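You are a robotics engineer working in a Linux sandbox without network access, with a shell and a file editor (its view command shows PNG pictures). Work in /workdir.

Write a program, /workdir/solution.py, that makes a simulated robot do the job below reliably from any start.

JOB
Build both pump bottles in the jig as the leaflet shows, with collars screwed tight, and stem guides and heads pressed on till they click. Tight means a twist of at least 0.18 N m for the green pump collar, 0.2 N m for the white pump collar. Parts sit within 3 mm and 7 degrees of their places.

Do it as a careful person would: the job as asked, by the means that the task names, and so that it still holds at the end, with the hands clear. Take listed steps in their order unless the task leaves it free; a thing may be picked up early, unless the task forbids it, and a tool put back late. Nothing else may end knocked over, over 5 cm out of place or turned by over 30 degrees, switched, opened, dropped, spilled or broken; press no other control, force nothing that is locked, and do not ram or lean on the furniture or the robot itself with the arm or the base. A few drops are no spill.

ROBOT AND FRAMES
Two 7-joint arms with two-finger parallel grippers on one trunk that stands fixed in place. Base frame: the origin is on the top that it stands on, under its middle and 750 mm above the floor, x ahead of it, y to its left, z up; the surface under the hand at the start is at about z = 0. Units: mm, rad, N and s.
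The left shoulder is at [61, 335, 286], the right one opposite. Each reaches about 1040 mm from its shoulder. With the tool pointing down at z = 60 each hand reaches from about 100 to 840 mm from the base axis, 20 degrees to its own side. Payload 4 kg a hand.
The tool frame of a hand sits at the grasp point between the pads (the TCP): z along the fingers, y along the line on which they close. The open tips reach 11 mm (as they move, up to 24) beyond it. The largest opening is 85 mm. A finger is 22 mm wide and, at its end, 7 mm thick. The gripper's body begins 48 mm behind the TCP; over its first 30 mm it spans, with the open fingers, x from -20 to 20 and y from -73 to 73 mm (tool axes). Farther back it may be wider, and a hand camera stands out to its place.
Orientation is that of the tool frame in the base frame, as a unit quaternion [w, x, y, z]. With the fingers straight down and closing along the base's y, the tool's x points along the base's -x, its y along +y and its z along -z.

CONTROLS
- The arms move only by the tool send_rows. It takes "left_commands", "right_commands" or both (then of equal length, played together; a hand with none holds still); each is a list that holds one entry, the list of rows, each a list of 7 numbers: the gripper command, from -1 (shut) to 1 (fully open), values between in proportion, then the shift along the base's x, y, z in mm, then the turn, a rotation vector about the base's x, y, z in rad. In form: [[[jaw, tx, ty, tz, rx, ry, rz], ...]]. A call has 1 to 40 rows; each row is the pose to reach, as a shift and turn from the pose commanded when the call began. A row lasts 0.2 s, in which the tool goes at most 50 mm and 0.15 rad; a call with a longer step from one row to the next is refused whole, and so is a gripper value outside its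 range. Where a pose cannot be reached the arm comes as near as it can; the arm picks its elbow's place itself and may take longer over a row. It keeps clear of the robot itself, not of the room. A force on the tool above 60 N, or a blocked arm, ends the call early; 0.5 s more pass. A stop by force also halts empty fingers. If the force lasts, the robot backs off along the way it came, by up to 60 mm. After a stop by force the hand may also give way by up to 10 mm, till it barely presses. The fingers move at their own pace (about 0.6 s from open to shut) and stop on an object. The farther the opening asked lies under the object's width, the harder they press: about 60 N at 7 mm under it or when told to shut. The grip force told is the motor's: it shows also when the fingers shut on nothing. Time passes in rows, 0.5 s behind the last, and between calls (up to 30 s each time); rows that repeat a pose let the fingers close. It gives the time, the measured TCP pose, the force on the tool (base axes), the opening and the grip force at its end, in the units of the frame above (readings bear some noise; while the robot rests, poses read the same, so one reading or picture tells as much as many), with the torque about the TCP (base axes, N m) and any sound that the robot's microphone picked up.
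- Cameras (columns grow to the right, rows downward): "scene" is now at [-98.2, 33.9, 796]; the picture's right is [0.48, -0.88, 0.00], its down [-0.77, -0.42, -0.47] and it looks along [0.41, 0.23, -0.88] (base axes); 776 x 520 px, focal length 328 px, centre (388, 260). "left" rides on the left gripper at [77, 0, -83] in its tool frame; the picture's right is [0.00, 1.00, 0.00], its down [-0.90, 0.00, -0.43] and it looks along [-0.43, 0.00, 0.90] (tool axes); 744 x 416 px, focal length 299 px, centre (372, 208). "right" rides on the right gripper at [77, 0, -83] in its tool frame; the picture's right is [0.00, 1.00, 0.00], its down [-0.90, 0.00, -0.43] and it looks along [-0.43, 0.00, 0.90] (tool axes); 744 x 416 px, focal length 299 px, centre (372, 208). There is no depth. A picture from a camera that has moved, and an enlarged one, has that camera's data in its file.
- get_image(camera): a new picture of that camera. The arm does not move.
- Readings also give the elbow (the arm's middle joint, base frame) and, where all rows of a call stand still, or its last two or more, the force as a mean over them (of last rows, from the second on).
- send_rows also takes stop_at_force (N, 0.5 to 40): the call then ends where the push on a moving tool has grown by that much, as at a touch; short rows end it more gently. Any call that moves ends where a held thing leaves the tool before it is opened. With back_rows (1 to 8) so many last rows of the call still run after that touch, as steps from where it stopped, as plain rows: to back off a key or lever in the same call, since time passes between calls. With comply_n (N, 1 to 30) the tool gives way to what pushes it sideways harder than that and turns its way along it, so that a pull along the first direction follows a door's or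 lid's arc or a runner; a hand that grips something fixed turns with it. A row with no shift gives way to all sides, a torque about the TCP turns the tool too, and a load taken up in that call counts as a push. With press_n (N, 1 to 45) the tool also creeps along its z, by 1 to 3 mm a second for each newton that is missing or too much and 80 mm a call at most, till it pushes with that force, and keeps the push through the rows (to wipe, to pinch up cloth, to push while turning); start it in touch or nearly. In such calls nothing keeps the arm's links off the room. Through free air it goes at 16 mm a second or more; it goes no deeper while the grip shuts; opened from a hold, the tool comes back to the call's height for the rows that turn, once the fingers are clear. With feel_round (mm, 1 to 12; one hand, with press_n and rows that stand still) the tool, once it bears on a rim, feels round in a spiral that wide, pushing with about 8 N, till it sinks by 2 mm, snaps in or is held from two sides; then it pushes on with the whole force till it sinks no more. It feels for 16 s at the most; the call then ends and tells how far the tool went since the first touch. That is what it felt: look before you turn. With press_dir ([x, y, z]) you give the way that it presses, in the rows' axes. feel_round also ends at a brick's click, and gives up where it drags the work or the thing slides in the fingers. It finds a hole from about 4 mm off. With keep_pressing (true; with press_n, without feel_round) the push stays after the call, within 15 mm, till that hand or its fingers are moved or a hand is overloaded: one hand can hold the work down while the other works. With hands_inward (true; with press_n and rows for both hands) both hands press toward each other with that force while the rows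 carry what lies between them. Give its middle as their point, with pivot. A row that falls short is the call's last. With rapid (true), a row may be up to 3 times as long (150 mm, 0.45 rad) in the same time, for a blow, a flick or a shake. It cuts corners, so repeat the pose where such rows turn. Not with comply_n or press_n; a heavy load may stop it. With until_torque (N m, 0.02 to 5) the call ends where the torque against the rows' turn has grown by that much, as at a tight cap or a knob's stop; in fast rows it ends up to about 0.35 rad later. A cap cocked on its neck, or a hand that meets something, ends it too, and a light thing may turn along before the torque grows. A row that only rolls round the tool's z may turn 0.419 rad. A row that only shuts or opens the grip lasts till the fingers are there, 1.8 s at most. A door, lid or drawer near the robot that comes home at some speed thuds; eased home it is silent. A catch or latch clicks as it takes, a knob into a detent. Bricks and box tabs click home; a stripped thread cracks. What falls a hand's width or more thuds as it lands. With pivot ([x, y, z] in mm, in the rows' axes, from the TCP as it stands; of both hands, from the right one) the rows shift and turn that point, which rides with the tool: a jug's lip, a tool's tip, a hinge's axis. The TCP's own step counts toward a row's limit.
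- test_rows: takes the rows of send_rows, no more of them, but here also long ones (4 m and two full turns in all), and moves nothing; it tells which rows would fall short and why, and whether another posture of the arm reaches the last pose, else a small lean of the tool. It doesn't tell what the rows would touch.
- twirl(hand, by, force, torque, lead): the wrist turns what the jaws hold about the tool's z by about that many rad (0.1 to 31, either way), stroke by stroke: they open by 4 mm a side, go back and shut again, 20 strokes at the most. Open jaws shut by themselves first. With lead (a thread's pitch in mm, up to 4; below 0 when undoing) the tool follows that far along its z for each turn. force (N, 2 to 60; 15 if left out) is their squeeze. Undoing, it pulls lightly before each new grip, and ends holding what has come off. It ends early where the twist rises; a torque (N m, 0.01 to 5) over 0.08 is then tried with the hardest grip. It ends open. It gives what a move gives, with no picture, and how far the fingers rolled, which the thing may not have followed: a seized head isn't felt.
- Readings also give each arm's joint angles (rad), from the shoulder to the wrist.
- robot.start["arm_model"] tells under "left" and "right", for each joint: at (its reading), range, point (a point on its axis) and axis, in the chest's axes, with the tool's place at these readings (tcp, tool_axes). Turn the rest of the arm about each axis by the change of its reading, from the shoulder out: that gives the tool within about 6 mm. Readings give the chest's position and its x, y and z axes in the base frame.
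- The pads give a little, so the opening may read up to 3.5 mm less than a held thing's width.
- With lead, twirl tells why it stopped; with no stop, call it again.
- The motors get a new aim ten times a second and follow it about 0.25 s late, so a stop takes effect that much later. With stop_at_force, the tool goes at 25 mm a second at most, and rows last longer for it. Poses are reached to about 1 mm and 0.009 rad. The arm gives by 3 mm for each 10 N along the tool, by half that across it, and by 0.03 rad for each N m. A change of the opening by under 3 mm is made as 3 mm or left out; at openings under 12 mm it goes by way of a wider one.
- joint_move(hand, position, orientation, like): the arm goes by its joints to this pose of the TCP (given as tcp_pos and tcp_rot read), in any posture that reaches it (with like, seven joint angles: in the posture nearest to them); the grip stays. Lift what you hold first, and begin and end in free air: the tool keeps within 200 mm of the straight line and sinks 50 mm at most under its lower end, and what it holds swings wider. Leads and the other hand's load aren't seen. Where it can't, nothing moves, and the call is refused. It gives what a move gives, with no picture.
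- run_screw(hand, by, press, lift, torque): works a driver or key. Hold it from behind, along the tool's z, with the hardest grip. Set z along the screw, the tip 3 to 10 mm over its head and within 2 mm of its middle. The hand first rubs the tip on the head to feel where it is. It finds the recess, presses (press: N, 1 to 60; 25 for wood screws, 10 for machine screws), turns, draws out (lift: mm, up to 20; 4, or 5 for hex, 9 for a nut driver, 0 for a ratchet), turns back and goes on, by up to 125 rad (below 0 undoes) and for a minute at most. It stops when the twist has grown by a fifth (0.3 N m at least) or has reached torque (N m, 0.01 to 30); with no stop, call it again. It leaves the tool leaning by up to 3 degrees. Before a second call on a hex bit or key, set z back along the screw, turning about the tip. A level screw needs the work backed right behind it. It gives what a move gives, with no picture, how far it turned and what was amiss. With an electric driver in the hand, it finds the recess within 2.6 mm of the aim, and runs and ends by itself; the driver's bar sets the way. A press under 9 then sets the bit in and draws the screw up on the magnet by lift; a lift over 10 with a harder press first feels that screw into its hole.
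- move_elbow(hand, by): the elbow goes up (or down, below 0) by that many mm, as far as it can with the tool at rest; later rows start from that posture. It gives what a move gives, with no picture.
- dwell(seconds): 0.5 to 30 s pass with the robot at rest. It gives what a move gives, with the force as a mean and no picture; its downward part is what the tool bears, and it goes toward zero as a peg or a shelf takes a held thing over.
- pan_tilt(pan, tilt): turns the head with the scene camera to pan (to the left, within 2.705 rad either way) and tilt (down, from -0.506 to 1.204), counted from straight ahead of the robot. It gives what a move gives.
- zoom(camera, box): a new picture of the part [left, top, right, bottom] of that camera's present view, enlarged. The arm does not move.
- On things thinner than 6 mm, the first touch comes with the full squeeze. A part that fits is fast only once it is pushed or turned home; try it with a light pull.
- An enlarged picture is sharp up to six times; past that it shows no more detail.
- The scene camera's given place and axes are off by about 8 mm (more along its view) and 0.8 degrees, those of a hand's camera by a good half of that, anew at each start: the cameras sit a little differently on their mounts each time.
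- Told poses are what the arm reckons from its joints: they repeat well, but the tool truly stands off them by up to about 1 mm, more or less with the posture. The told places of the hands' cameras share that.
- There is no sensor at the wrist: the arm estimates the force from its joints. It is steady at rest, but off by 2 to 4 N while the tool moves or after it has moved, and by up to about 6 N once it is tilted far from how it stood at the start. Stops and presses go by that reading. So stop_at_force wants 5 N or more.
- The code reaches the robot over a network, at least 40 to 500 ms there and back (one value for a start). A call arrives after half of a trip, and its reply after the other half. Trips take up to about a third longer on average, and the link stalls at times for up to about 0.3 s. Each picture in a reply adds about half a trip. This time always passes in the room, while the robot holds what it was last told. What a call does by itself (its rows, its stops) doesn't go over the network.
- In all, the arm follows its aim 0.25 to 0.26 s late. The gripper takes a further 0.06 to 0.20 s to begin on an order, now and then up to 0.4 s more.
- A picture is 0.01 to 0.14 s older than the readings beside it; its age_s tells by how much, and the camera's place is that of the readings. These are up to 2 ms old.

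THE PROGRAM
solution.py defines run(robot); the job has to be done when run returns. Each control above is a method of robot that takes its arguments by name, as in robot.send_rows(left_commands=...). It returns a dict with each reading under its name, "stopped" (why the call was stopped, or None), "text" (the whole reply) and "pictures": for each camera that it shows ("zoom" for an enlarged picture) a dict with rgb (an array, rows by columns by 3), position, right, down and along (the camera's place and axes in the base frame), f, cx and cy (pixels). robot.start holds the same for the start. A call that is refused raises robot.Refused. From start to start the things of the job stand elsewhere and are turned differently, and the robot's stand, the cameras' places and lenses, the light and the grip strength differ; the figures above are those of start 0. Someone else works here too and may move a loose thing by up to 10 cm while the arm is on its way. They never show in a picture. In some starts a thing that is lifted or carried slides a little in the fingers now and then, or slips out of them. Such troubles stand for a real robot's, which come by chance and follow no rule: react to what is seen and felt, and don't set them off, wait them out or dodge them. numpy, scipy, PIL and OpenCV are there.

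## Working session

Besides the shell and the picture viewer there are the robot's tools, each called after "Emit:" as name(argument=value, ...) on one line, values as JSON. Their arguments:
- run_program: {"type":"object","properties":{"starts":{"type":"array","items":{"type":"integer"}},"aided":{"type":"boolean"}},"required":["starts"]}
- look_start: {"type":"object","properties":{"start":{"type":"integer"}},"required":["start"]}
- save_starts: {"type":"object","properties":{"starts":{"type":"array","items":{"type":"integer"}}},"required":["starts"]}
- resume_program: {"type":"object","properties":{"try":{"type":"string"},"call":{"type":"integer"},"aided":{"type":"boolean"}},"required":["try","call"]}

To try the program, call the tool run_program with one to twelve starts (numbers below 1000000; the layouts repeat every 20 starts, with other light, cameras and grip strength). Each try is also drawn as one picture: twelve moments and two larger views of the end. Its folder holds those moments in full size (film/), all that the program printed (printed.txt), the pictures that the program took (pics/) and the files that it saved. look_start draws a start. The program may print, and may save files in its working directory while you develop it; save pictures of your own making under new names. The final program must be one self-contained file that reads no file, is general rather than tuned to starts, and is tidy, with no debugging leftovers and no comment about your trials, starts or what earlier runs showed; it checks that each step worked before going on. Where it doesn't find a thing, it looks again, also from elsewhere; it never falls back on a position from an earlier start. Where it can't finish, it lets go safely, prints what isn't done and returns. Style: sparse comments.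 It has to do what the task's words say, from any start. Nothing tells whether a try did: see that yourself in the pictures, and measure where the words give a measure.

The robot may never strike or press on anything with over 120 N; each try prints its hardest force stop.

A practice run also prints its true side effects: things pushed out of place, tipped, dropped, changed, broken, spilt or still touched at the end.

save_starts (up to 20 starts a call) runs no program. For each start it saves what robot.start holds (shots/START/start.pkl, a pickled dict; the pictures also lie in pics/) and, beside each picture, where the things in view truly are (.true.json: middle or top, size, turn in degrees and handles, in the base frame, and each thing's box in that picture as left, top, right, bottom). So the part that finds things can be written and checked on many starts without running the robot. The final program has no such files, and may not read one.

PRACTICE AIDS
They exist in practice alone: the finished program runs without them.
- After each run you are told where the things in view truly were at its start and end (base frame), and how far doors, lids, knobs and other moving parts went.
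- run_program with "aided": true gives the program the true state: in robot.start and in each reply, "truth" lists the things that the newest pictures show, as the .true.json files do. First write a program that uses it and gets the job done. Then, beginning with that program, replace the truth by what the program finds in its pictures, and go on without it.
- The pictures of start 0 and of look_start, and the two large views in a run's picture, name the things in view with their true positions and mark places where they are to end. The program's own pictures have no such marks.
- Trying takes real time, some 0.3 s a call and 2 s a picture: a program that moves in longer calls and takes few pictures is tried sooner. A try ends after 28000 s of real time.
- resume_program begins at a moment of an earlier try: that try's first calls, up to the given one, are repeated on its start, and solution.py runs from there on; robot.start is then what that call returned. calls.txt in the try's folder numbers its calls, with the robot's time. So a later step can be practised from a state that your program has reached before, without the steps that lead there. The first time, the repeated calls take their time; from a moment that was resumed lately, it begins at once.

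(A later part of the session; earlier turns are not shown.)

Emit:
run_program(starts=[400,401,402,403,404,405,406,407,408,409,410,411], aided=true)

```text
start 400: the program ran to its end; ended at 1374 s after 631 calls; force stops 0; side effects: none; picture: runs/034_start400/film.png
truly, at the start (base frame, mm): empty blue bottle middle [312.0, 334.0, 61.0], turned 77.0 degrees; pump chamber middle [323.0, 485.0, 78.0], turned 0.0 degrees; pump spring middle [273.0, 36.0, 21.0], turned 19.0 degrees; pump piston middle [216.0, 50.0, 33.0], turned 152.0 degrees; pump chamber middle [323.0, 415.0, 78.0], turned 0.0 degrees; pump spring middle [226.0, -14.0, 15.0], turned -84.0 degrees; pump piston middle [131.0, 119.0, 33.0], turned -24.0 degrees; green pump collar middle [312.0, -25.0, 9.0], turned 109.0 degrees; green stem guide middle [306.0, 98.0, 12.0], turned 3.0 degrees; green spout head middle [348.0, 52.0, 23.0], turned -87.0 degrees; white pump collar middle [266.0, 96.0, 15.0], turned 3.0 degrees; white stem guide middle [215.0, 110.0, 12.0], turned 175.0 degrees; white spout head middle [345.0, 112.0, 23.0], turned -87.0 degrees; pump leaflet middle [504.0, 186.0, 133.0], turned -87.0 degrees; pump parts board middle [247.0, 70.0, 10.0], turned -87.0 degrees; dust cap middle [295.0, -248.0, 112.0], turned 40.0 degrees
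truly, at the end (base frame, mm): empty blue bottle middle [178.0, 297.0, 69.0], turned 107.0 degrees; pump chamber middle [177.0, 203.0, 79.0], turned -59.0 degrees; empty brown bottle middle [177.0, 203.0, 69.0], turned 147.0 degrees; pump chamber middle [178.0, 297.0, 79.0], turned 30.0 degrees; green pump collar middle [178.0, 297.0, 124.0], turned -117.0 degrees; green stem guide middle [178.0, 297.0, 140.0], turned 78.0 degrees; green spout head middle [178.0, 310.0, 170.0], turned -90.0 degrees; white pump collar middle [177.0, 203.0, 124.0], turned 138.0 degrees; white stem guide middle [177.0, 203.0, 140.0], turned 175.0 degrees; white spout head middle [177.0, 215.0, 170.0], turned -90.0 degrees
truly, parts that move: black spray button slides from 0 (shut) to 6 (open) mm: -0 at the start, -0 to -0 on the way, -0 at the end; green pump head slides from 0 (shut) to 11 (open) mm: -0 at the start, -0 to -0 on the way, -0 at the end; white spray button slides from 0 (shut) to 6 (open) mm: -0 at the start, -0 to -0 on the way, -0 at the end
Both pumps are built.
[632 1374s] cpu 181

start 401: the program ran to its end; ended at 1224 s after 586 calls; force stops 0; side effects: none; picture: runs/034_start401/film.png
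truly, at the start (base frame, mm): empty blue bottle middle [323.0, 394.0, 67.0], turned -155.0 degrees; pump chamber middle [438.0, 467.0, 78.0], turned -3.0 degrees; valve ball middle [240.0, 88.0, 17.0], turned -1.0 degrees; pump spring middle [280.0, 28.0, 21.0], turned -1.0 degrees; pump piston middle [363.0, 4.0, 33.0], turned 42.0 degrees; empty brown bottle middle [354.0, 500.0, 67.0], turned 81.0 degrees; pump chamber middle [435.0, 397.0, 78.0], turned -3.0 degrees; valve ball middle [240.0, 28.0, 17.0], turned -1.0 degrees; pump spring middle [320.0, -15.0, 7.0], turned 179.0 degrees; pump piston middle [346.0, 48.0, 33.0], turned -108.0 degrees; green pump collar middle [260.0, -10.0, 13.0], turned -82.0 degrees; green stem guide middle [255.0, 122.0, 12.0], turned 11.0 degrees; green spout head middle [433.0, -32.0, 11.0], turned 42.0 degrees; white pump collar middle [360.0, 87.0, 15.0], turned -1.0 degrees; white stem guide middle [400.0, 27.0, 12.0], turned -1.0 degrees; white spout head middle [429.0, 115.0, 17.0], turned -167.0 degrees
truly, at the end (base frame, mm): empty blue bottle middle [279.0, 298.0, 69.0], turned -169.0 degrees; pump chamber middle [278.0, 203.0, 79.0], turned -18.0 degrees; valve ball middle [278.0, 203.0, 89.0], turned 30.0 degrees; pump spring middle [278.0, 297.0, 104.0], turned 89.0 degrees; pump piston middle [278.0, 204.0, 140.0], turned 56.0 degrees; empty brown bottle middle [277.0, 203.0, 69.0], turned 35.0 degrees; pump chamber middle [279.0, 298.0, 79.0], turned -14.0 degrees; pump spring middle [279.0, 203.0, 104.0], turned 18.0 degrees; pump piston middle [278.0, 298.0, 140.0], turned -135.0 degrees; green pump collar middle [279.0, 298.0, 124.0], turned 145.0 degrees; green stem guide middle [279.0, 298.0, 140.0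], turned 90.0 degrees; green spout head middle [279.0, 310.0, 170.0], turned -90.0 degrees; white pump collar middle [277.0, 203.0, 124.0], turned 173.0 degrees; white stem guide middle [278.0, 203.0, 140.0], turned -30.0 degrees; white spout head middle [278.0, 216.0, 170.0], turned -90.0 degrees
Both pumps are built.
[587 1224s] cpu 148

start 402: the program ran to its end; ended at 595 s after 228 calls; force stops 0; side effects: none; picture: runs/034_start402/film.png
truly, at the start (base frame, mm): empty blue bottle middle [233.0, 429.0, 67.0], turned -110.0 degrees; pump chamber middle [427.0, 471.0, 78.0], turned -11.0 degrees; valve ball middle [252.0, 85.0, 17.0], turned 0.0 degrees; pump spring middle [240.0, 145.0, 7.0], turned 0.0 degrees; pump piston middle [451.0, -24.0, 27.0], turned -95.0 degrees; empty brown bottle middle [376.0, 510.0, 67.0], turned 167.0 degrees; pump chamber middle [414.0, 403.0, 78.0], turned -11.0 degrees; valve ball middle [252.0, 25.0, 17.0], turned 0.0 degrees; pump spring middle [234.0, -15.0, 15.0], turned -153.0 degrees; pump piston middle [332.0, 25.0, 35.0], turned 0.0 degrees; green pump collar middle [372.0, 25.0, 15.0], turned 0.0 degrees; green stem guide middle [421.0, 39.0, 12.0], turned -15.0 degrees; green spout head middle [365.0, -25.0, 11.0], turned 157.0 degrees; white pump collar middle [370.0, 129.0, 14.0], turned -23.0 degrees; white stem guide middle [304.0, 96.0, 12.0], turned 142.0 degrees; white spout head middle [452.0, 97.0, 23.0], turned -90.0 degrees
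truly, at the end (base frame, mm): empty blue bottle middle [278.0, 297.0, 69.0], turned -110.0 degrees; pump chamber middle [278.0, 203.0, 80.0], turned -27.0 degrees; pump spring middle [240.0, 145.0, 7.0], turned 0.0 degrees; pump piston middle [451.0, -24.0, 27.0], turned -95.0 degrees; empty brown bottle middle [278.0, 204.0, 69.0], turned 137.0 degrees; pump chamber middle [278.0, 297.0, 80.0], turned -26.0 degrees; valve ball middle [252.0, 25.0, 17.0], turned 0.0 degrees; pump spring middle [234.0, -15.0, 15.0], turned -153.0 degrees; pump piston middle [332.0, 25.0, 35.0], turned 0.0 degrees; green pump collar middle [372.0, 25.0, 15.0], turned 0.0 degrees; green stem guide middle [421.0, 39.0, 12.0], turned -15.0 degrees; green spout head middle [365.0, -25.0, 11.0], turned 157.0 degrees; white pump collar middle [370.0, 129.0, 14.0], turned -23.0 degrees; white stem guide middle [304.0, 96.0, 12.0], turned 142.0 degrees; white spout head middle [452.0, 97.0, 23.0], turned -90.0 degrees
Not done on the brown bottle: ball, spring, piston, collar, guide, head, tightening the collar.
[229 595s] cpu 94

start 403: the program ran to its end; ended at 1217 s after 629 calls; force stops 0; side effects: none; picture: runs/034_start403/film.png
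truly, at the start (base frame, mm): empty blue bottle middle [405.0, 377.0, 61.0], turned -163.0 degrees; pump chamber middle [373.0, 535.0, 78.0], turned 0.0 degrees; pump spring middle [236.0, 187.0, 7.0], turned 0.0 degrees; pump piston middle [360.0, 101.0, 33.0], turned 83.0 degrees; empty brown bottle middle [257.0, 508.0, 67.0], turned 17.0 degrees; pump chamber middle [373.0, 465.0, 78.0], turned 0.0 degrees; pump spring middle [261.0, 113.0, 21.0], turned 76.0 degrees; pump piston middle [189.0, 39.0, 27.0], turned 24.0 degrees; green pump collar middle [322.0, 75.0, 15.0], turned 0.0 degrees; green stem guide middle [362.0, 135.0, 12.0], turned 0.0 degrees; green spout head middle [238.0, 14.0, 11.0], turned 95.0 degrees; white pump collar middle [322.0, 135.0, 15.0], turned 0.0 degrees; white stem guide middle [326.0, 33.0, 6.0], turned -82.0 degrees; white spout head middle [404.0, 168.0, 11.0], turned 89.0 degrees; dust cap middle [345.0, -198.0, 112.0], turned 40.0 degrees; black spray button middle [345.0, -198.0, 113.0], slid to -0.0 (shut 0.0, open 6.0)
truly, at the end (base frame, mm): empty blue bottle middle [228.0, 346.0, 69.0], turned -135.0 degrees; pump chamber middle [228.0, 253.0, 79.0], turned -35.0 degrees; pump piston middle [228.0, 347.0, 140.0], turned 62.0 degrees; empty brown bottle middle [227.0, 253.0, 69.0], turned -30.0 degrees; pump chamber middle [228.0, 347.0, 79.0], turned 11.0 degrees; green pump collar middle [228.0, 346.0, 124.0], turned 132.0 degrees; green stem guide middle [228.0, 347.0, 140.0], turned 15.0 degrees; green spout head middle [228.0, 359.0, 170.0], turned -90.0 degrees; white pump collar middle [227.0, 253.0, 124.0], turned 133.0 degrees; white stem guide middle [228.0, 253.0, 140.0], turned -84.0 degrees;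 white spout head middle [228.0, 265.0, 170.0], turned -90.0 degrees
truly, parts that move: black spray button slides from 0 (shut) to 6 (open) mm: -0 at the start, -0 to -0 on the way, -0 at the end; green pump head slides from 0 (shut) to 11 (open) mm: -0 at the start, -0 to -0 on the way, -0 at the end
Both pumps are built.
[630 1217s] cpu 145

start 404: the program ran to its end; ended at 1438 s after 596 calls; force stops 0; side effects: none; picture: runs/034_start404/film.png
truly, at the start (base frame, mm): empty blue bottle middle [230.0, 406.0, 67.0], turned -128.0 degrees; pump chamber middle [406.0, 486.0, 78.0], turned 2.0 degrees; valve ball middle [252.0, 85.0, 17.0], turned 0.0 degrees; pump spring middle [327.0, 49.0, 21.0], turned -125.0 degrees; pump piston middle [344.0, -21.0, 27.0], turned 175.0 degrees; empty brown bottle middle [338.0, 513.0, 67.0], turned 85.0 degrees; pump chamber middle [409.0, 417.0, 78.0], turned 2.0 degrees; valve ball middle [252.0, 25.0, 17.0], turned 0.0 degrees; pump spring middle [395.0, 38.0, 21.0], turned -92.0 degrees; pump piston middle [249.0, 115.0, 33.0], turned -92.0 degrees; green pump collar middle [300.0, 129.0, 13.0], turned -173.0 degrees; green stem guide middle [371.0, 114.0, 12.0], turned 86.0 degrees; green spout head middle [452.0, 37.0, 23.0], turned -90.0 degrees; white pump collar middle [308.0, -7.0, 14.0], turned 2.0 degrees; white stem guide middle [395.0, -18.0, 6.0], turned 32.0 degrees; white spout head middle [452.0, 97.0, 23.0], turned -90.0 degrees
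truly, at the end (base frame, mm): empty blue bottle middle [278.0, 297.0, 69.0], turned -127.0 degrees; pump chamber middle [279.0, 204.0, 79.0], turned -14.0 degrees; valve ball middle [279.0, 204.0, 89.0], turned -15.0 degrees; pump spring middle [280.0, 205.0, 104.0], turned -118.0 degrees; pump piston middle [279.0, 204.0, 140.0], turned 168.0 degrees; empty brown bottle middle [279.0, 204.0, 69.0], turned 39.0 degrees; pump chamber middle [278.0, 297.0, 79.0], turned -7.0 degrees; valve ball middle [278.0, 297.0, 89.0], turned 22.0 degrees; pump spring middle [277.0, 297.0, 104.0], turned -75.0 degrees; pump piston middle [278.0, 297.0, 140.0], turned -98.0 degrees; green pump collar middle [278.0, 297.0, 124.0], turned -16.0 degrees; green stem guide middle [278.0, 297.0, 140.0], turned 90.0 degrees; green spout head middle [452.0, 37.0, 23.0], turned -90.0 degrees; white pump collar middle [279.0, 204.0, 124.0], turned 112.0 degrees; white stem guide middle [311.0, 268.0, 38.0], turned -124.0 degrees; white spout head middle [452.0, 97.0, 23.0], turned -90.0 degrees
Not done on the brown bottle: guide, head.
[597 1438s] cpu 272

start 405: the program ran to its end; ended at 1393 s after 588 calls; force stops 0; side effects: none; picture: runs/034_start405/film.png
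truly, at the start (base frame, mm): empty blue bottle middle [169.0, 313.0, 65.0], turned 175.0 degrees; pump chamber middle [365.0, 385.0, 78.0], turned 5.0 degrees; pump spring middle [237.0, -114.0, 15.0], turned 134.0 degrees; pump piston middle [221.0, -31.0, 33.0], turned 98.0 degrees; empty brown bottle middle [207.0, 398.0, 67.0], turned 91.0 degrees; pump chamber middle [371.0, 315.0, 78.0], turned 5.0 degrees; pump spring middle [244.0, 20.0, 21.0], turned 53.0 degrees; pump piston middle [257.0, -27.0, 33.0], turned 29.0 degrees; green pump collar middle [397.0, -122.0, 9.0], turned -145.0 degrees; green stem guide middle [357.0, -10.0, 12.0], turned -4.0 degrees; green spout head middle [393.0, -61.0, 23.0], turned -94.0 degrees; white pump collar middle [317.0, -8.0, 15.0], turned -4.0 degrees; white stem guide middle [310.0, -46.0, 12.0], turned -94.0 degrees; white spout head middle [397.0, -1.0, 23.0], turned -94.0 degrees; dust cap middle [655.0, 451.0, 108.0], turned -82.0 degrees; white spray button middle [655.0, 451.0, 109.0], slid to -0.0 (shut 0.0, open 6.0)
truly, at the end (base frame, mm): empty blue bottle middle [228.0, 197.0, 69.0], turned 172.0 degrees; pump chamber middle [228.0, 102.0, 79.0], turned -26.0 degrees; empty brown bottle middle [228.0, 102.0, 69.0], turned 106.0 degrees; pump chamber middle [229.0, 198.0, 79.0], turned 53.0 degrees; green pump collar middle [228.0, 197.0, 124.0], turned 25.0 degrees; green stem guide middle [229.0, 198.0, 140.0], turned 42.0 degrees; green spout head middle [229.0, 210.0, 170.0], turned -91.0 degrees; white pump collar middle [228.0, 102.0, 124.0], turned 132.0 degrees; white stem guide middle [228.0, 102.0, 140.0], turned -49.0 degrees; white spout head middle [228.0, 114.0, 170.0], turned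 -90.0 degrees
truly, parts that move: white spray button slides from 0 (shut) to 6 (open) mm: -0 at the start, -0 to -0 on the way, -0 at the end; pink spray button slides from 0 (shut) to 6 (open) mm: -0 at the start, -0 to -0 on the way, -0 at the end; black spray button slides from 0 (shut) to 6 (open) mm: -0 at the start, -0 to -0 on the way, -0 at the end
Both pumps are built.
[589 1392s] cpu 171

start 406: the program ran to its end; ended at 1303 s after 679 calls; force stops 0; side effects: none; picture: runs/034_start406/film.png
truly, at the start (base frame, mm): empty blue bottle middle [221.0, 449.0, 65.0], turned -163.0 degrees; pump chamber middle [423.0, 485.0, 78.0], turned 0.0 degrees; valve ball middle [252.0, 85.0, 17.0], turned 0.0 degrees; pump spring middle [440.0, -21.0, 7.0], turned 179.0 degrees; pump piston middle [280.0, 144.0, 21.0], turned -73.0 degrees; empty brown bottle middle [328.0, 487.0, 67.0], turned 0.0 degrees; pump chamber middle [423.0, 415.0, 78.0], turned 0.0 degrees; valve ball middle [252.0, 25.0, 17.0], turned 0.0 degrees; pump spring middle [232.0, 59.0, 21.0], turned 165.0 degrees; pump piston middle [308.0, 27.0, 33.0], turned -21.0 degrees; green pump collar middle [361.0, -8.0, 14.0], turned 43.0 degrees; green stem guide middle [412.0, 85.0, 12.0], turned 0.0 degrees; green spout head middle [452.0, 37.0, 23.0], turned -90.0 degrees; white pump collar middle [372.0, 85.0, 15.0], turned 0.0 degrees; white stem guide middle [412.0, 25.0, 12.0], turned 0.0 degrees; white spout head middle [452.0, 97.0, 23.0], turned -90.0 degrees
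truly, at the end (base frame, mm): empty blue bottle middle [279.0, 297.0, 69.0], turned -180.0 degrees; pump chamber middle [278.0, 202.0, 79.0], turned -106.0 degrees; empty brown bottle middle [278.0, 202.0, 69.0], turned -121.0 degrees; pump chamber middle [278.0, 297.0, 79.0], turned -25.0 degrees; green pump collar middle [279.0, 297.0, 124.0], turned -88.0 degrees; green stem guide middle [278.0, 297.0, 140.0], turned 105.0 degrees; green spout head middle [279.0, 309.0, 170.0], turned -90.0 degrees; white pump collar middle [278.0, 202.0, 124.0], turned 146.0 degrees; white stem guide middle [278.0, 202.0, 140.0], turned 30.0 degrees; white spout head middle [278.0, 214.0, 170.0], turned -90.0 degrees
Both pumps are built.
[680 1303s] cpu 162

start 407: the program ran to its end; ended at 1231 s after 637 calls; force stops 0; side effects: none; picture: runs/034_start407/film.png
truly, at the start (base frame, mm): empty blue bottle middle [199.0, 401.0, 67.0], turned -79.0 degrees; pump chamber middle [374.0, 478.0, 78.0], turned -6.0 degrees; pump spring middle [268.0, 10.0, 21.0], turned 40.0 degrees; pump piston middle [303.0, 28.0, 33.0], turned 111.0 degrees; empty brown bottle middle [245.0, 495.0, 67.0], turned 82.0 degrees; pump chamber middle [367.0, 408.0, 78.0], turned -6.0 degrees; pump spring middle [307.0, -19.0, 7.0], turned -177.0 degrees; pump piston middle [276.0, 118.0, 33.0], turned 178.0 degrees; green pump collar middle [204.0, -25.0, 9.0], turned -62.0 degrees; green stem guide middle [282.0, 84.0, 12.0], turned 2.0 degrees; green spout head middle [402.0, 37.0, 23.0], turned -90.0 degrees; white pump collar middle [322.0, 85.0, 15.0], turned 0.0 degrees; white stem guide middle [346.0, -7.0, 10.0], turned -92.0 degrees; white spout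 head middle [242.0, 91.0, 17.0], turned 89.0 degrees; pump parts board middle [302.0, 60.0, 10.0], turned -90.0 degrees; pump leaflet middle [581.0, 163.0, 133.0], turned -80.0 degrees
truly, at the end (base frame, mm): empty blue bottle middle [227.0, 297.0, 69.0], turned -80.0 degrees; pump chamber middle [228.0, 297.0, 79.0], turned -11.0 degrees; empty brown bottle middle [227.0, 203.0, 69.0], turned 24.0 degrees; pump chamber middle [227.0, 203.0, 79.0], turned -19.0 degrees; green pump collar middle [227.0, 297.0, 124.0], turned -5.0 degrees; green stem guide middle [228.0, 297.0, 140.0], turned 45.0 degrees; green spout head middle [228.0, 309.0, 170.0], turned -90.0 degrees; white pump collar middle [227.0, 203.0, 124.0], turned -175.0 degrees; white stem guide middle [227.0, 203.0, 140.0], turned -37.0 degrees; white spout head middle [227.0, 215.0, 170.0], turned -90.0 degrees
truly, parts that move: black spray button slides from 0 (shut) to 6 (open) mm: -0 at the start, -0 to -0 on the way, -0 at the end; green pump head slides from 0 (shut) to 11 (open) mm: -0 at the start, -0 to -0 on the way, -0 at the end
Both pumps are built.
[638 1230s] cpu 154

start 408: the program ran to its end; ended at 1472 s after 681 calls; force stops 0; side effects: none; picture: runs/034_start408/film.png
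truly, at the start (base frame, mm): empty blue bottle middle [220.0, 433.0, 64.0], turned -176.0 degrees; pump chamber middle [423.0, 485.0, 78.0], turned 0.0 degrees; valve ball middle [252.0, 85.0, 17.0], turned 0.0 degrees; pump spring middle [369.0, -18.0, 15.0], turned 59.0 degrees; pump piston middle [285.0, 144.0, 21.0], turned 114.0 degrees; empty brown bottle middle [346.0, 495.0, 67.0], turned 102.0 degrees; pump chamber middle [423.0, 415.0, 78.0], turned 0.0 degrees; valve ball middle [252.0, 25.0, 17.0], turned 0.0 degrees; pump spring middle [322.0, 138.0, 7.0], turned 5.0 degrees; pump piston middle [332.0, 25.0, 35.0], turned 0.0 degrees; green pump collar middle [380.0, 128.0, 14.0], turned 21.0 degrees; green stem guide middle [317.0, -19.0, 6.0], turned 40.0 degrees; green spout head middle [446.0, -30.0, 11.0], turned 101.0 degrees; white pump collar middle [236.0, -11.0, 13.0], turned -104.0 degrees; white stem guide middle [331.0, 65.0, 12.0], turned -175.0 degrees; white spout head middle [420.0, 47.0, 17.0], turned -49.0 degrees
truly, at the end (base frame, mm): empty blue bottle middle [278.0, 298.0, 69.0], turned -178.0 degrees; pump chamber middle [279.0, 204.0, 79.0], turned -28.0 degrees; pump spring middle [279.0, 296.0, 104.0], turned 58.0 degrees; pump piston middle [278.0, 203.0, 140.0], turned 150.0 degrees; empty brown bottle middle [278.0, 204.0, 69.0], turned 71.0 degrees; pump chamber middle [279.0, 297.0, 79.0], turned -17.0 degrees; pump spring middle [279.0, 203.0, 104.0], turned 142.0 degrees; pump piston middle [279.0, 297.0, 140.0], turned -24.0 degrees; green pump collar middle [278.0, 298.0, 124.0], turned -143.0 degrees; green stem guide middle [279.0, 297.0, 140.0], turned 24.0 degrees; green spout head middle [279.0, 309.0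, 170.0], turned -90.0 degrees; white pump collar middle [278.0, 204.0, 124.0], turned 66.0 degrees; white stem guide middle [279.0, 204.0, 140.0], turned -175.0 degrees; white spout head middle [278.0, 215.0, 170.0], turned -90.0 degrees
Both pumps are built.
[682 1472s] cpu 214

start 409: the program ran to its end; ended at 1326 s after 606 calls; force stops 0; side effects: none; picture: runs/034_start409/film.png
truly, at the start (base frame, mm): empty blue bottle middle [247.0, 389.0, 67.0], turned 93.0 degrees; pump chamber middle [429.0, 489.0, 78.0], turned 1.0 degrees; valve ball middle [252.0, 85.0, 17.0], turned 0.0 degrees; pump spring middle [413.0, 74.0, 21.0], turned -19.0 degrees; pump piston middle [360.0, 127.0, 27.0], turned -153.0 degrees; empty brown bottle middle [279.0, 469.0, 67.0], turned -12.0 degrees; pump chamber middle [430.0, 419.0, 78.0], turned 1.0 degrees; valve ball middle [252.0, 25.0, 17.0], turned 0.0 degrees; pump spring middle [231.0, 59.0, 21.0], turned -47.0 degrees; pump piston middle [273.0, -13.0, 27.0], turned 150.0 degrees; green pump collar middle [372.0, 25.0, 15.0], turned 0.0 degrees; green stem guide middle [294.0, 126.0, 11.0], turned 167.0 degrees; green spout head middle [311.0, 36.0, 17.0], turned -1.0 degrees; white pump collar middle [372.0, 85.0, 15.0], turned 0.0 degrees; white stem guide middle [351.0, -26.0, 6.0], turned -101.0 degrees; white spout head middle [452.0, 97.0, 23.0], turned -90.0 degrees
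truly, at the end (base frame, mm): empty blue bottle middle [278.0, 297.0, 69.0], turned 91.0 degrees; pump chamber middle [277.0, 203.0, 79.0], turned -16.0 degrees; pump spring middle [277.0, 298.0, 104.0], turned -49.0 degrees; pump piston middle [278.0, 298.0, 140.0], turned -154.0 degrees; empty brown bottle middle [277.0, 203.0, 69.0], turned -60.0 degrees; pump chamber middle [278.0, 297.0, 79.0], turned -14.0 degrees; pump piston middle [277.0, 203.0, 140.0], turned 127.0 degrees; green pump collar middle [278.0, 297.0, 124.0], turned 117.0 degrees; green stem guide middle [278.0, 297.0, 140.0], turned 160.0 degrees; green spout head middle [402.0, -149.0, 11.0], turned -129.0 degrees; white pump collar middle [277.0, 203.0, 124.0], turned 172.0 degrees; white stem guide middle [277.0, 203.0, 140.0], turned -101.0 degrees; white spout head middle [452.0, 97.0, 23.0], turned -90.0 degrees
Not done on the brown bottle: head.
[607 1326s] cpu 245

start 410: the program ran to its end; ended at 1261 s after 630 calls; force stops 0; side effects: none; picture: runs/034_start410/film.png
truly, at the start (base frame, mm): empty blue bottle middle [354.0, 446.0, 67.0], turned 164.0 degrees; pump chamber middle [430.0, 528.0, 78.0], turned 3.0 degrees; valve ball middle [252.0, 135.0, 17.0], turned 0.0 degrees; pump spring middle [261.0, 25.0, 15.0], turned 98.0 degrees; pump piston middle [370.0, 167.0, 33.0], turned -31.0 degrees; empty brown bottle middle [335.0, 525.0, 67.0], turned 3.0 degrees; pump chamber middle [434.0, 458.0, 78.0], turned 3.0 degrees; valve ball middle [252.0, 75.0, 17.0], turned 0.0 degrees; pump spring middle [404.0, 190.0, 7.0], turned 0.0 degrees; pump piston middle [271.0, 184.0, 6.0], turned 109.0 degrees; green pump collar middle [434.0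, 27.0, 9.0], turned -86.0 degrees; green stem guide middle [412.0, 135.0, 12.0], turned 0.0 degrees; green spout head middle [452.0, 87.0, 23.0], turned -90.0 degrees; white pump collar middle [322.0, 35.0, 12.0], turned -168.0 degrees; white stem guide middle [379.0, 41.0, 10.0], turned -34.0 degrees; white spout head middle [325.0, 92.0, 17.0], turned -20.0 degrees
truly, at the end (base frame, mm): empty blue bottle middle [278.0, 348.0, 69.0], turned 146.0 degrees; pump chamber middle [278.0, 252.0, 79.0], turned -18.0 degrees; pump piston middle [278.0, 347.0, 140.0], turned -33.0 degrees; empty brown bottle middle [277.0, 252.0, 69.0], turned -11.0 degrees; pump chamber middle [278.0, 347.0, 79.0], turned -15.0 degrees; pump spring middle [279.0, 253.0, 104.0], turned 12.0 degrees; pump piston middle [277.0, 252.0, 140.0], turned 14.0 degrees; green pump collar middle [278.0, 348.0, 124.0], turned 145.0 degrees; green stem guide middle [278.0, 347.0, 140.0], turned 30.0 degrees; green spout head middle [278.0, 359.0, 170.0], turned -90.0 degrees; white pump collar middle [277.0, 252.0, 124.0], turned -93.0 degrees; white stem guide middle [278.0, 252.0, 140.0], turned 23.0 degrees; white spout head middle [277.0, 264.0, 171.0], turned -90.0 degrees
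Both pumps are built.
[631 1261s] cpu 169

start 411: the program ran to its end; ended at 1495 s after 676 calls; force stops 0; side effects: none; picture: runs/034_start411/film.png
truly, at the start (base frame, mm): empty blue bottle middle [243.0, 440.0, 67.0], turned 150.0 degrees; pump chamber middle [408.0, 491.0, 78.0], turned 3.0 degrees; valve ball middle [252.0, 85.0, 17.0], turned 0.0 degrees; pump spring middle [286.0, -12.0, 15.0], turned 102.0 degrees; pump piston middle [388.0, 0.0, 33.0], turned 147.0 degrees; empty brown bottle middle [340.0, 497.0, 67.0], turned 131.0 degrees; pump chamber middle [411.0, 421.0, 78.0], turned 3.0 degrees; valve ball middle [252.0, 25.0, 17.0], turned 0.0 degrees; pump spring middle [405.0, 139.0, 7.0], turned -1.0 degrees; pump piston middle [447.0, -25.0, 27.0], turned 7.0 degrees; green pump collar middle [302.0, 44.0, 15.0], turned -76.0 degrees; green stem guide middle [347.0, -6.0, 11.0], turned -168.0 degrees; green spout head middle [452.0, 37.0, 23.0], turned -90.0 degrees; white pump collar middle [294.0, 129.0, 13.0], turned -9.0 degrees; white stem guide middle [354.0, 127.0, 10.0], turned -87.0 degrees; white spout head middle [452.0, 97.0, 23.0], turned -90.0 degrees
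truly, at the end (base frame, mm): empty blue bottle middle [278.0, 298.0, 69.0], turned 133.0 degrees; pump chamber middle [278.0, 202.0, 79.0], turned -20.0 degrees; empty brown bottle middle [278.0, 202.0, 69.0], turned 96.0 degrees; pump chamber middle [278.0, 298.0, 79.0], turned -17.0 degrees; pump spring middle [277.0, 202.0, 104.0], turned 94.0 degrees; green pump collar middle [278.0, 298.0, 124.0], turned 43.0 degrees; green stem guide middle [278.0, 298.0, 140.0], turned 149.0 degrees; green spout head middle [278.0, 310.0, 170.0], turned -90.0 degrees; white pump collar middle [278.0, 202.0, 124.0], turned 113.0 degrees; white stem guide middle [278.0, 202.0, 140.0], turned 153.0 degrees; white spout head middle [278.0, 214.0, 170.0], turned -90.0 degrees
Both pumps are built.
[677 1494s] cpu 156
```

```bash
cd /workdir; cat > tmp/tb.sh <<'EOF'
for d in runs/$1_*; do echo "== ${d##*start} $(grep -h 'Stopped' $d/out.txt)"; grep -h "let drop" $d/out.txt; grep -B1 -h TROUBLE $d/out.txt | grep -v "TROUBLE\|^--" | cut -c1-110 | uniq -c; done
EOF
bash tmp/tb.sh 034; grep -A40 "take ball" runs/034_start402/out.txt | cut -c1-230 | head -50; python3 -m tmp.tr "valve ball" 034_start402
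```

```text
== 400 
      1 the right arm finds no free way
== 401 
== 402 Stopped: the ball cannot be found.
== 403 
[107 262s]    let drop [225.4  348.17  56.67] True
[140 319s]    let drop [227.62 253.39  34.56] True
== 404 Stopped: the white guide cannot be found.
      1 the white guide is not between the fingers
== 405 
== 406 
      1 the green collar is not between the fingers
== 407 
== 408 
      1 the green collar is not between the fingers
      4 the fingers met something on their way to the spring
      1 the white guide is not where it was
== 409 Stopped: the green head will not go into the blue pump.
      1 the green head is not where it was
      1 the right arm was stopped on its way (stopped (right hand): the held thing left the tool; the commanded pose i
      5 the green head cannot be gripped
== 410 
== 411 
034_start402
   valve ball [252.  85.  17.] 0 0.0 calls 0 - 228 n 229
   valve ball [252.  25.  17.] 0 0.0 calls 0 - 228 n 229
```

```bash
cd /workdir; grep -A60 "take white guide" runs/034_start404/out.txt | cut -c1-190 | head -50; python3 -m tmp.tr "white stem guide" 034_start404; grep -A60 "take green head" runs/034_start409/out.txt | cut -c1-190 | head -60; python3 -m tmp.tr "green spout head" 034_start409
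```

```text
[507 1110s] take white guide left cost 1.0 slant 0.00 36.6 [395.09 -18.49   0.01] [ 0.28 -1.01  0.01  0.   -0.   -0.  ] 0.98
[510 1116s]    gap 23.7 49.4 [ 0.09  0.01 21.99]
the white guide is not between the fingers
[513 1124s] TROUBLE 
[516 1128s]    TEXT send_rows ['heard: thud']
[524 1145s] board [ 79.2 330. ] 95.0 56.0 90.0
[533 1182s] board [352.19  60.89] 243.9999542236328 124.00000000000094 180.0
[533 1182s] warmth -0.292
[542 1213s] board [293.62 412.64] 136.97568235526666 84.62972665665195 2.202598652374104
[542 1213s] board [ 82.69 330.39] 93.0 49.0 90.0
[551 1245s] board [348.69  60.89] 237.0 124.0 0.0
[551 1245s] warmth -0.291
[559 1281s] board [352.19  60.89] 244.0 124.0 0.0
[559 1281s] warmth -0.293
[567 1309s] board [352.19  51.89] 244.0 106.0 0.0
[576 1344s] board [333.  448.5] 221.81644021638834 151.97945218057927 2.6025564754879857
[584 1374s] board [306.19 426.89] 170.0 112.0 180.0
[584 1374s] board [ 57.19 330.39] 98.0 93.0 0.0
[584 1374s] board [-75.81 300.89] 352.0 52.0 90.0
[594 1415s] board [ -44.07 -104.82] 433.0229734521956 158.75359534504005 81.68972356200196
Stopped: the white guide cannot be found.
Not done on the blue bottle: head.
Not done on the brown bottle: guide, head.
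[597 1438s] cpu 272
034_start404
   white stem guide [395. -18.   6.] 0 32 calls 0 - 509 n 510
   white stem guide [395. -18.  31.] 0 32 calls 510 - 510 n 1
   white stem guide [311. 268.  38.] 180 -124 calls 515 - 596 n 82
[515 1063s] take green head left cost 3.3 slant 0.00 37.0 [326.8   40.69   5.99] [ 3.85  4.24 -0.    0.    0.   -0.1 ] 0.17
the green head is not where it was
[515 1063s] TROUBLE 
[527 1092s] board [351.95  60.94] 244.0 123.0 0.0
[527 1092s] warmth -0.292
[536 1120s] board [351.64  60.47] 244.0 123.0 0.0
[536 1120s] warmth -0.294
[536 1120s] found green head [347.49  47.04  27.99] [-0.  0. -1.] 0.8
[542 1138s] take green head right cost 5.5 slant 3.14 23.8 [347.71  46.83  27.98] [ 0.21 -0.21 -0.01  0.    0.   -0.  ] 0.96
[545 1144s]    gap 10.8 40.0 [-0.42  0.02 28.62]
[547 1147s] hand over green head right 1.8 [349.97 -40.   370.  ] [-0.  1. -0.] [-0. -1. -0.] [ 0.    0.   38.47]
[548 1150s]    TEXT joint_move ['heard: thud', 'stopped (right hand): the held thing left the tool; the commanded pose is now the measured one']
the right arm was stopped on its way (stopped (right hand): the held thing left the tool; the commanded pose is now the measured one)
[548 1150s] TROUBLE 
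[559 1177s] board [351.8  60.6] 244.0 123.0 0.0
[559 1177s] warmth -0.296
[559 1177s] found green head [ 394.27 -158.38   22.  ] [ 0.  0. -1.] 0.84
the green head cannot be gripped
[559 1177s] TROUBLE 
[570 1215s] found green head [ 394.81 -158.1    22.  ] [ 0.  0. -1.] 0.77
the green head cannot be gripped
[570 1215s] TROUBLE 
[581 1244s] found green head [ 394.89 -157.97   22.  ] [ 0.  0. -1.] 0.62
the green head cannot be gripped
[581 1244s] TROUBLE 
[592 1272s] found green head [ 266.96 -330.55   18.18] [0.05 0.65 0.75] 0.55
the green head cannot be gripped
[592 1272s] TROUBLE 
[604 1306s] board [  61.54 -329.36] 94.0 88.0 90.0
[604 1306s] found green head [ 292.41 -399.14   12.  ] [ 0. -0.  1.] 0.5
the green head cannot be gripped
[604 1306s] TROUBLE 
Stopped: the green head will not go into the blue pump.
Not done on the blue bottle: head.
Not done on the brown bottle: head.
[607 1326s] cpu 245
034_start409
   green spout head [311.  36.  17.] 0 -1 calls 0 - 251 n 252
   green spout head [336.  47.  17.] 178 0.0 calls 252 - 544 n 293
   green spout head [335.  47.  41.] 178 0.0 calls 545 - 545 n 1
   green spout head [ 418. -160.    9.] 84 -99 calls 547 - 547 n 1
   green spout head [ 402. -149.   11.] 178 -129 calls 548 - 606 n 59
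```

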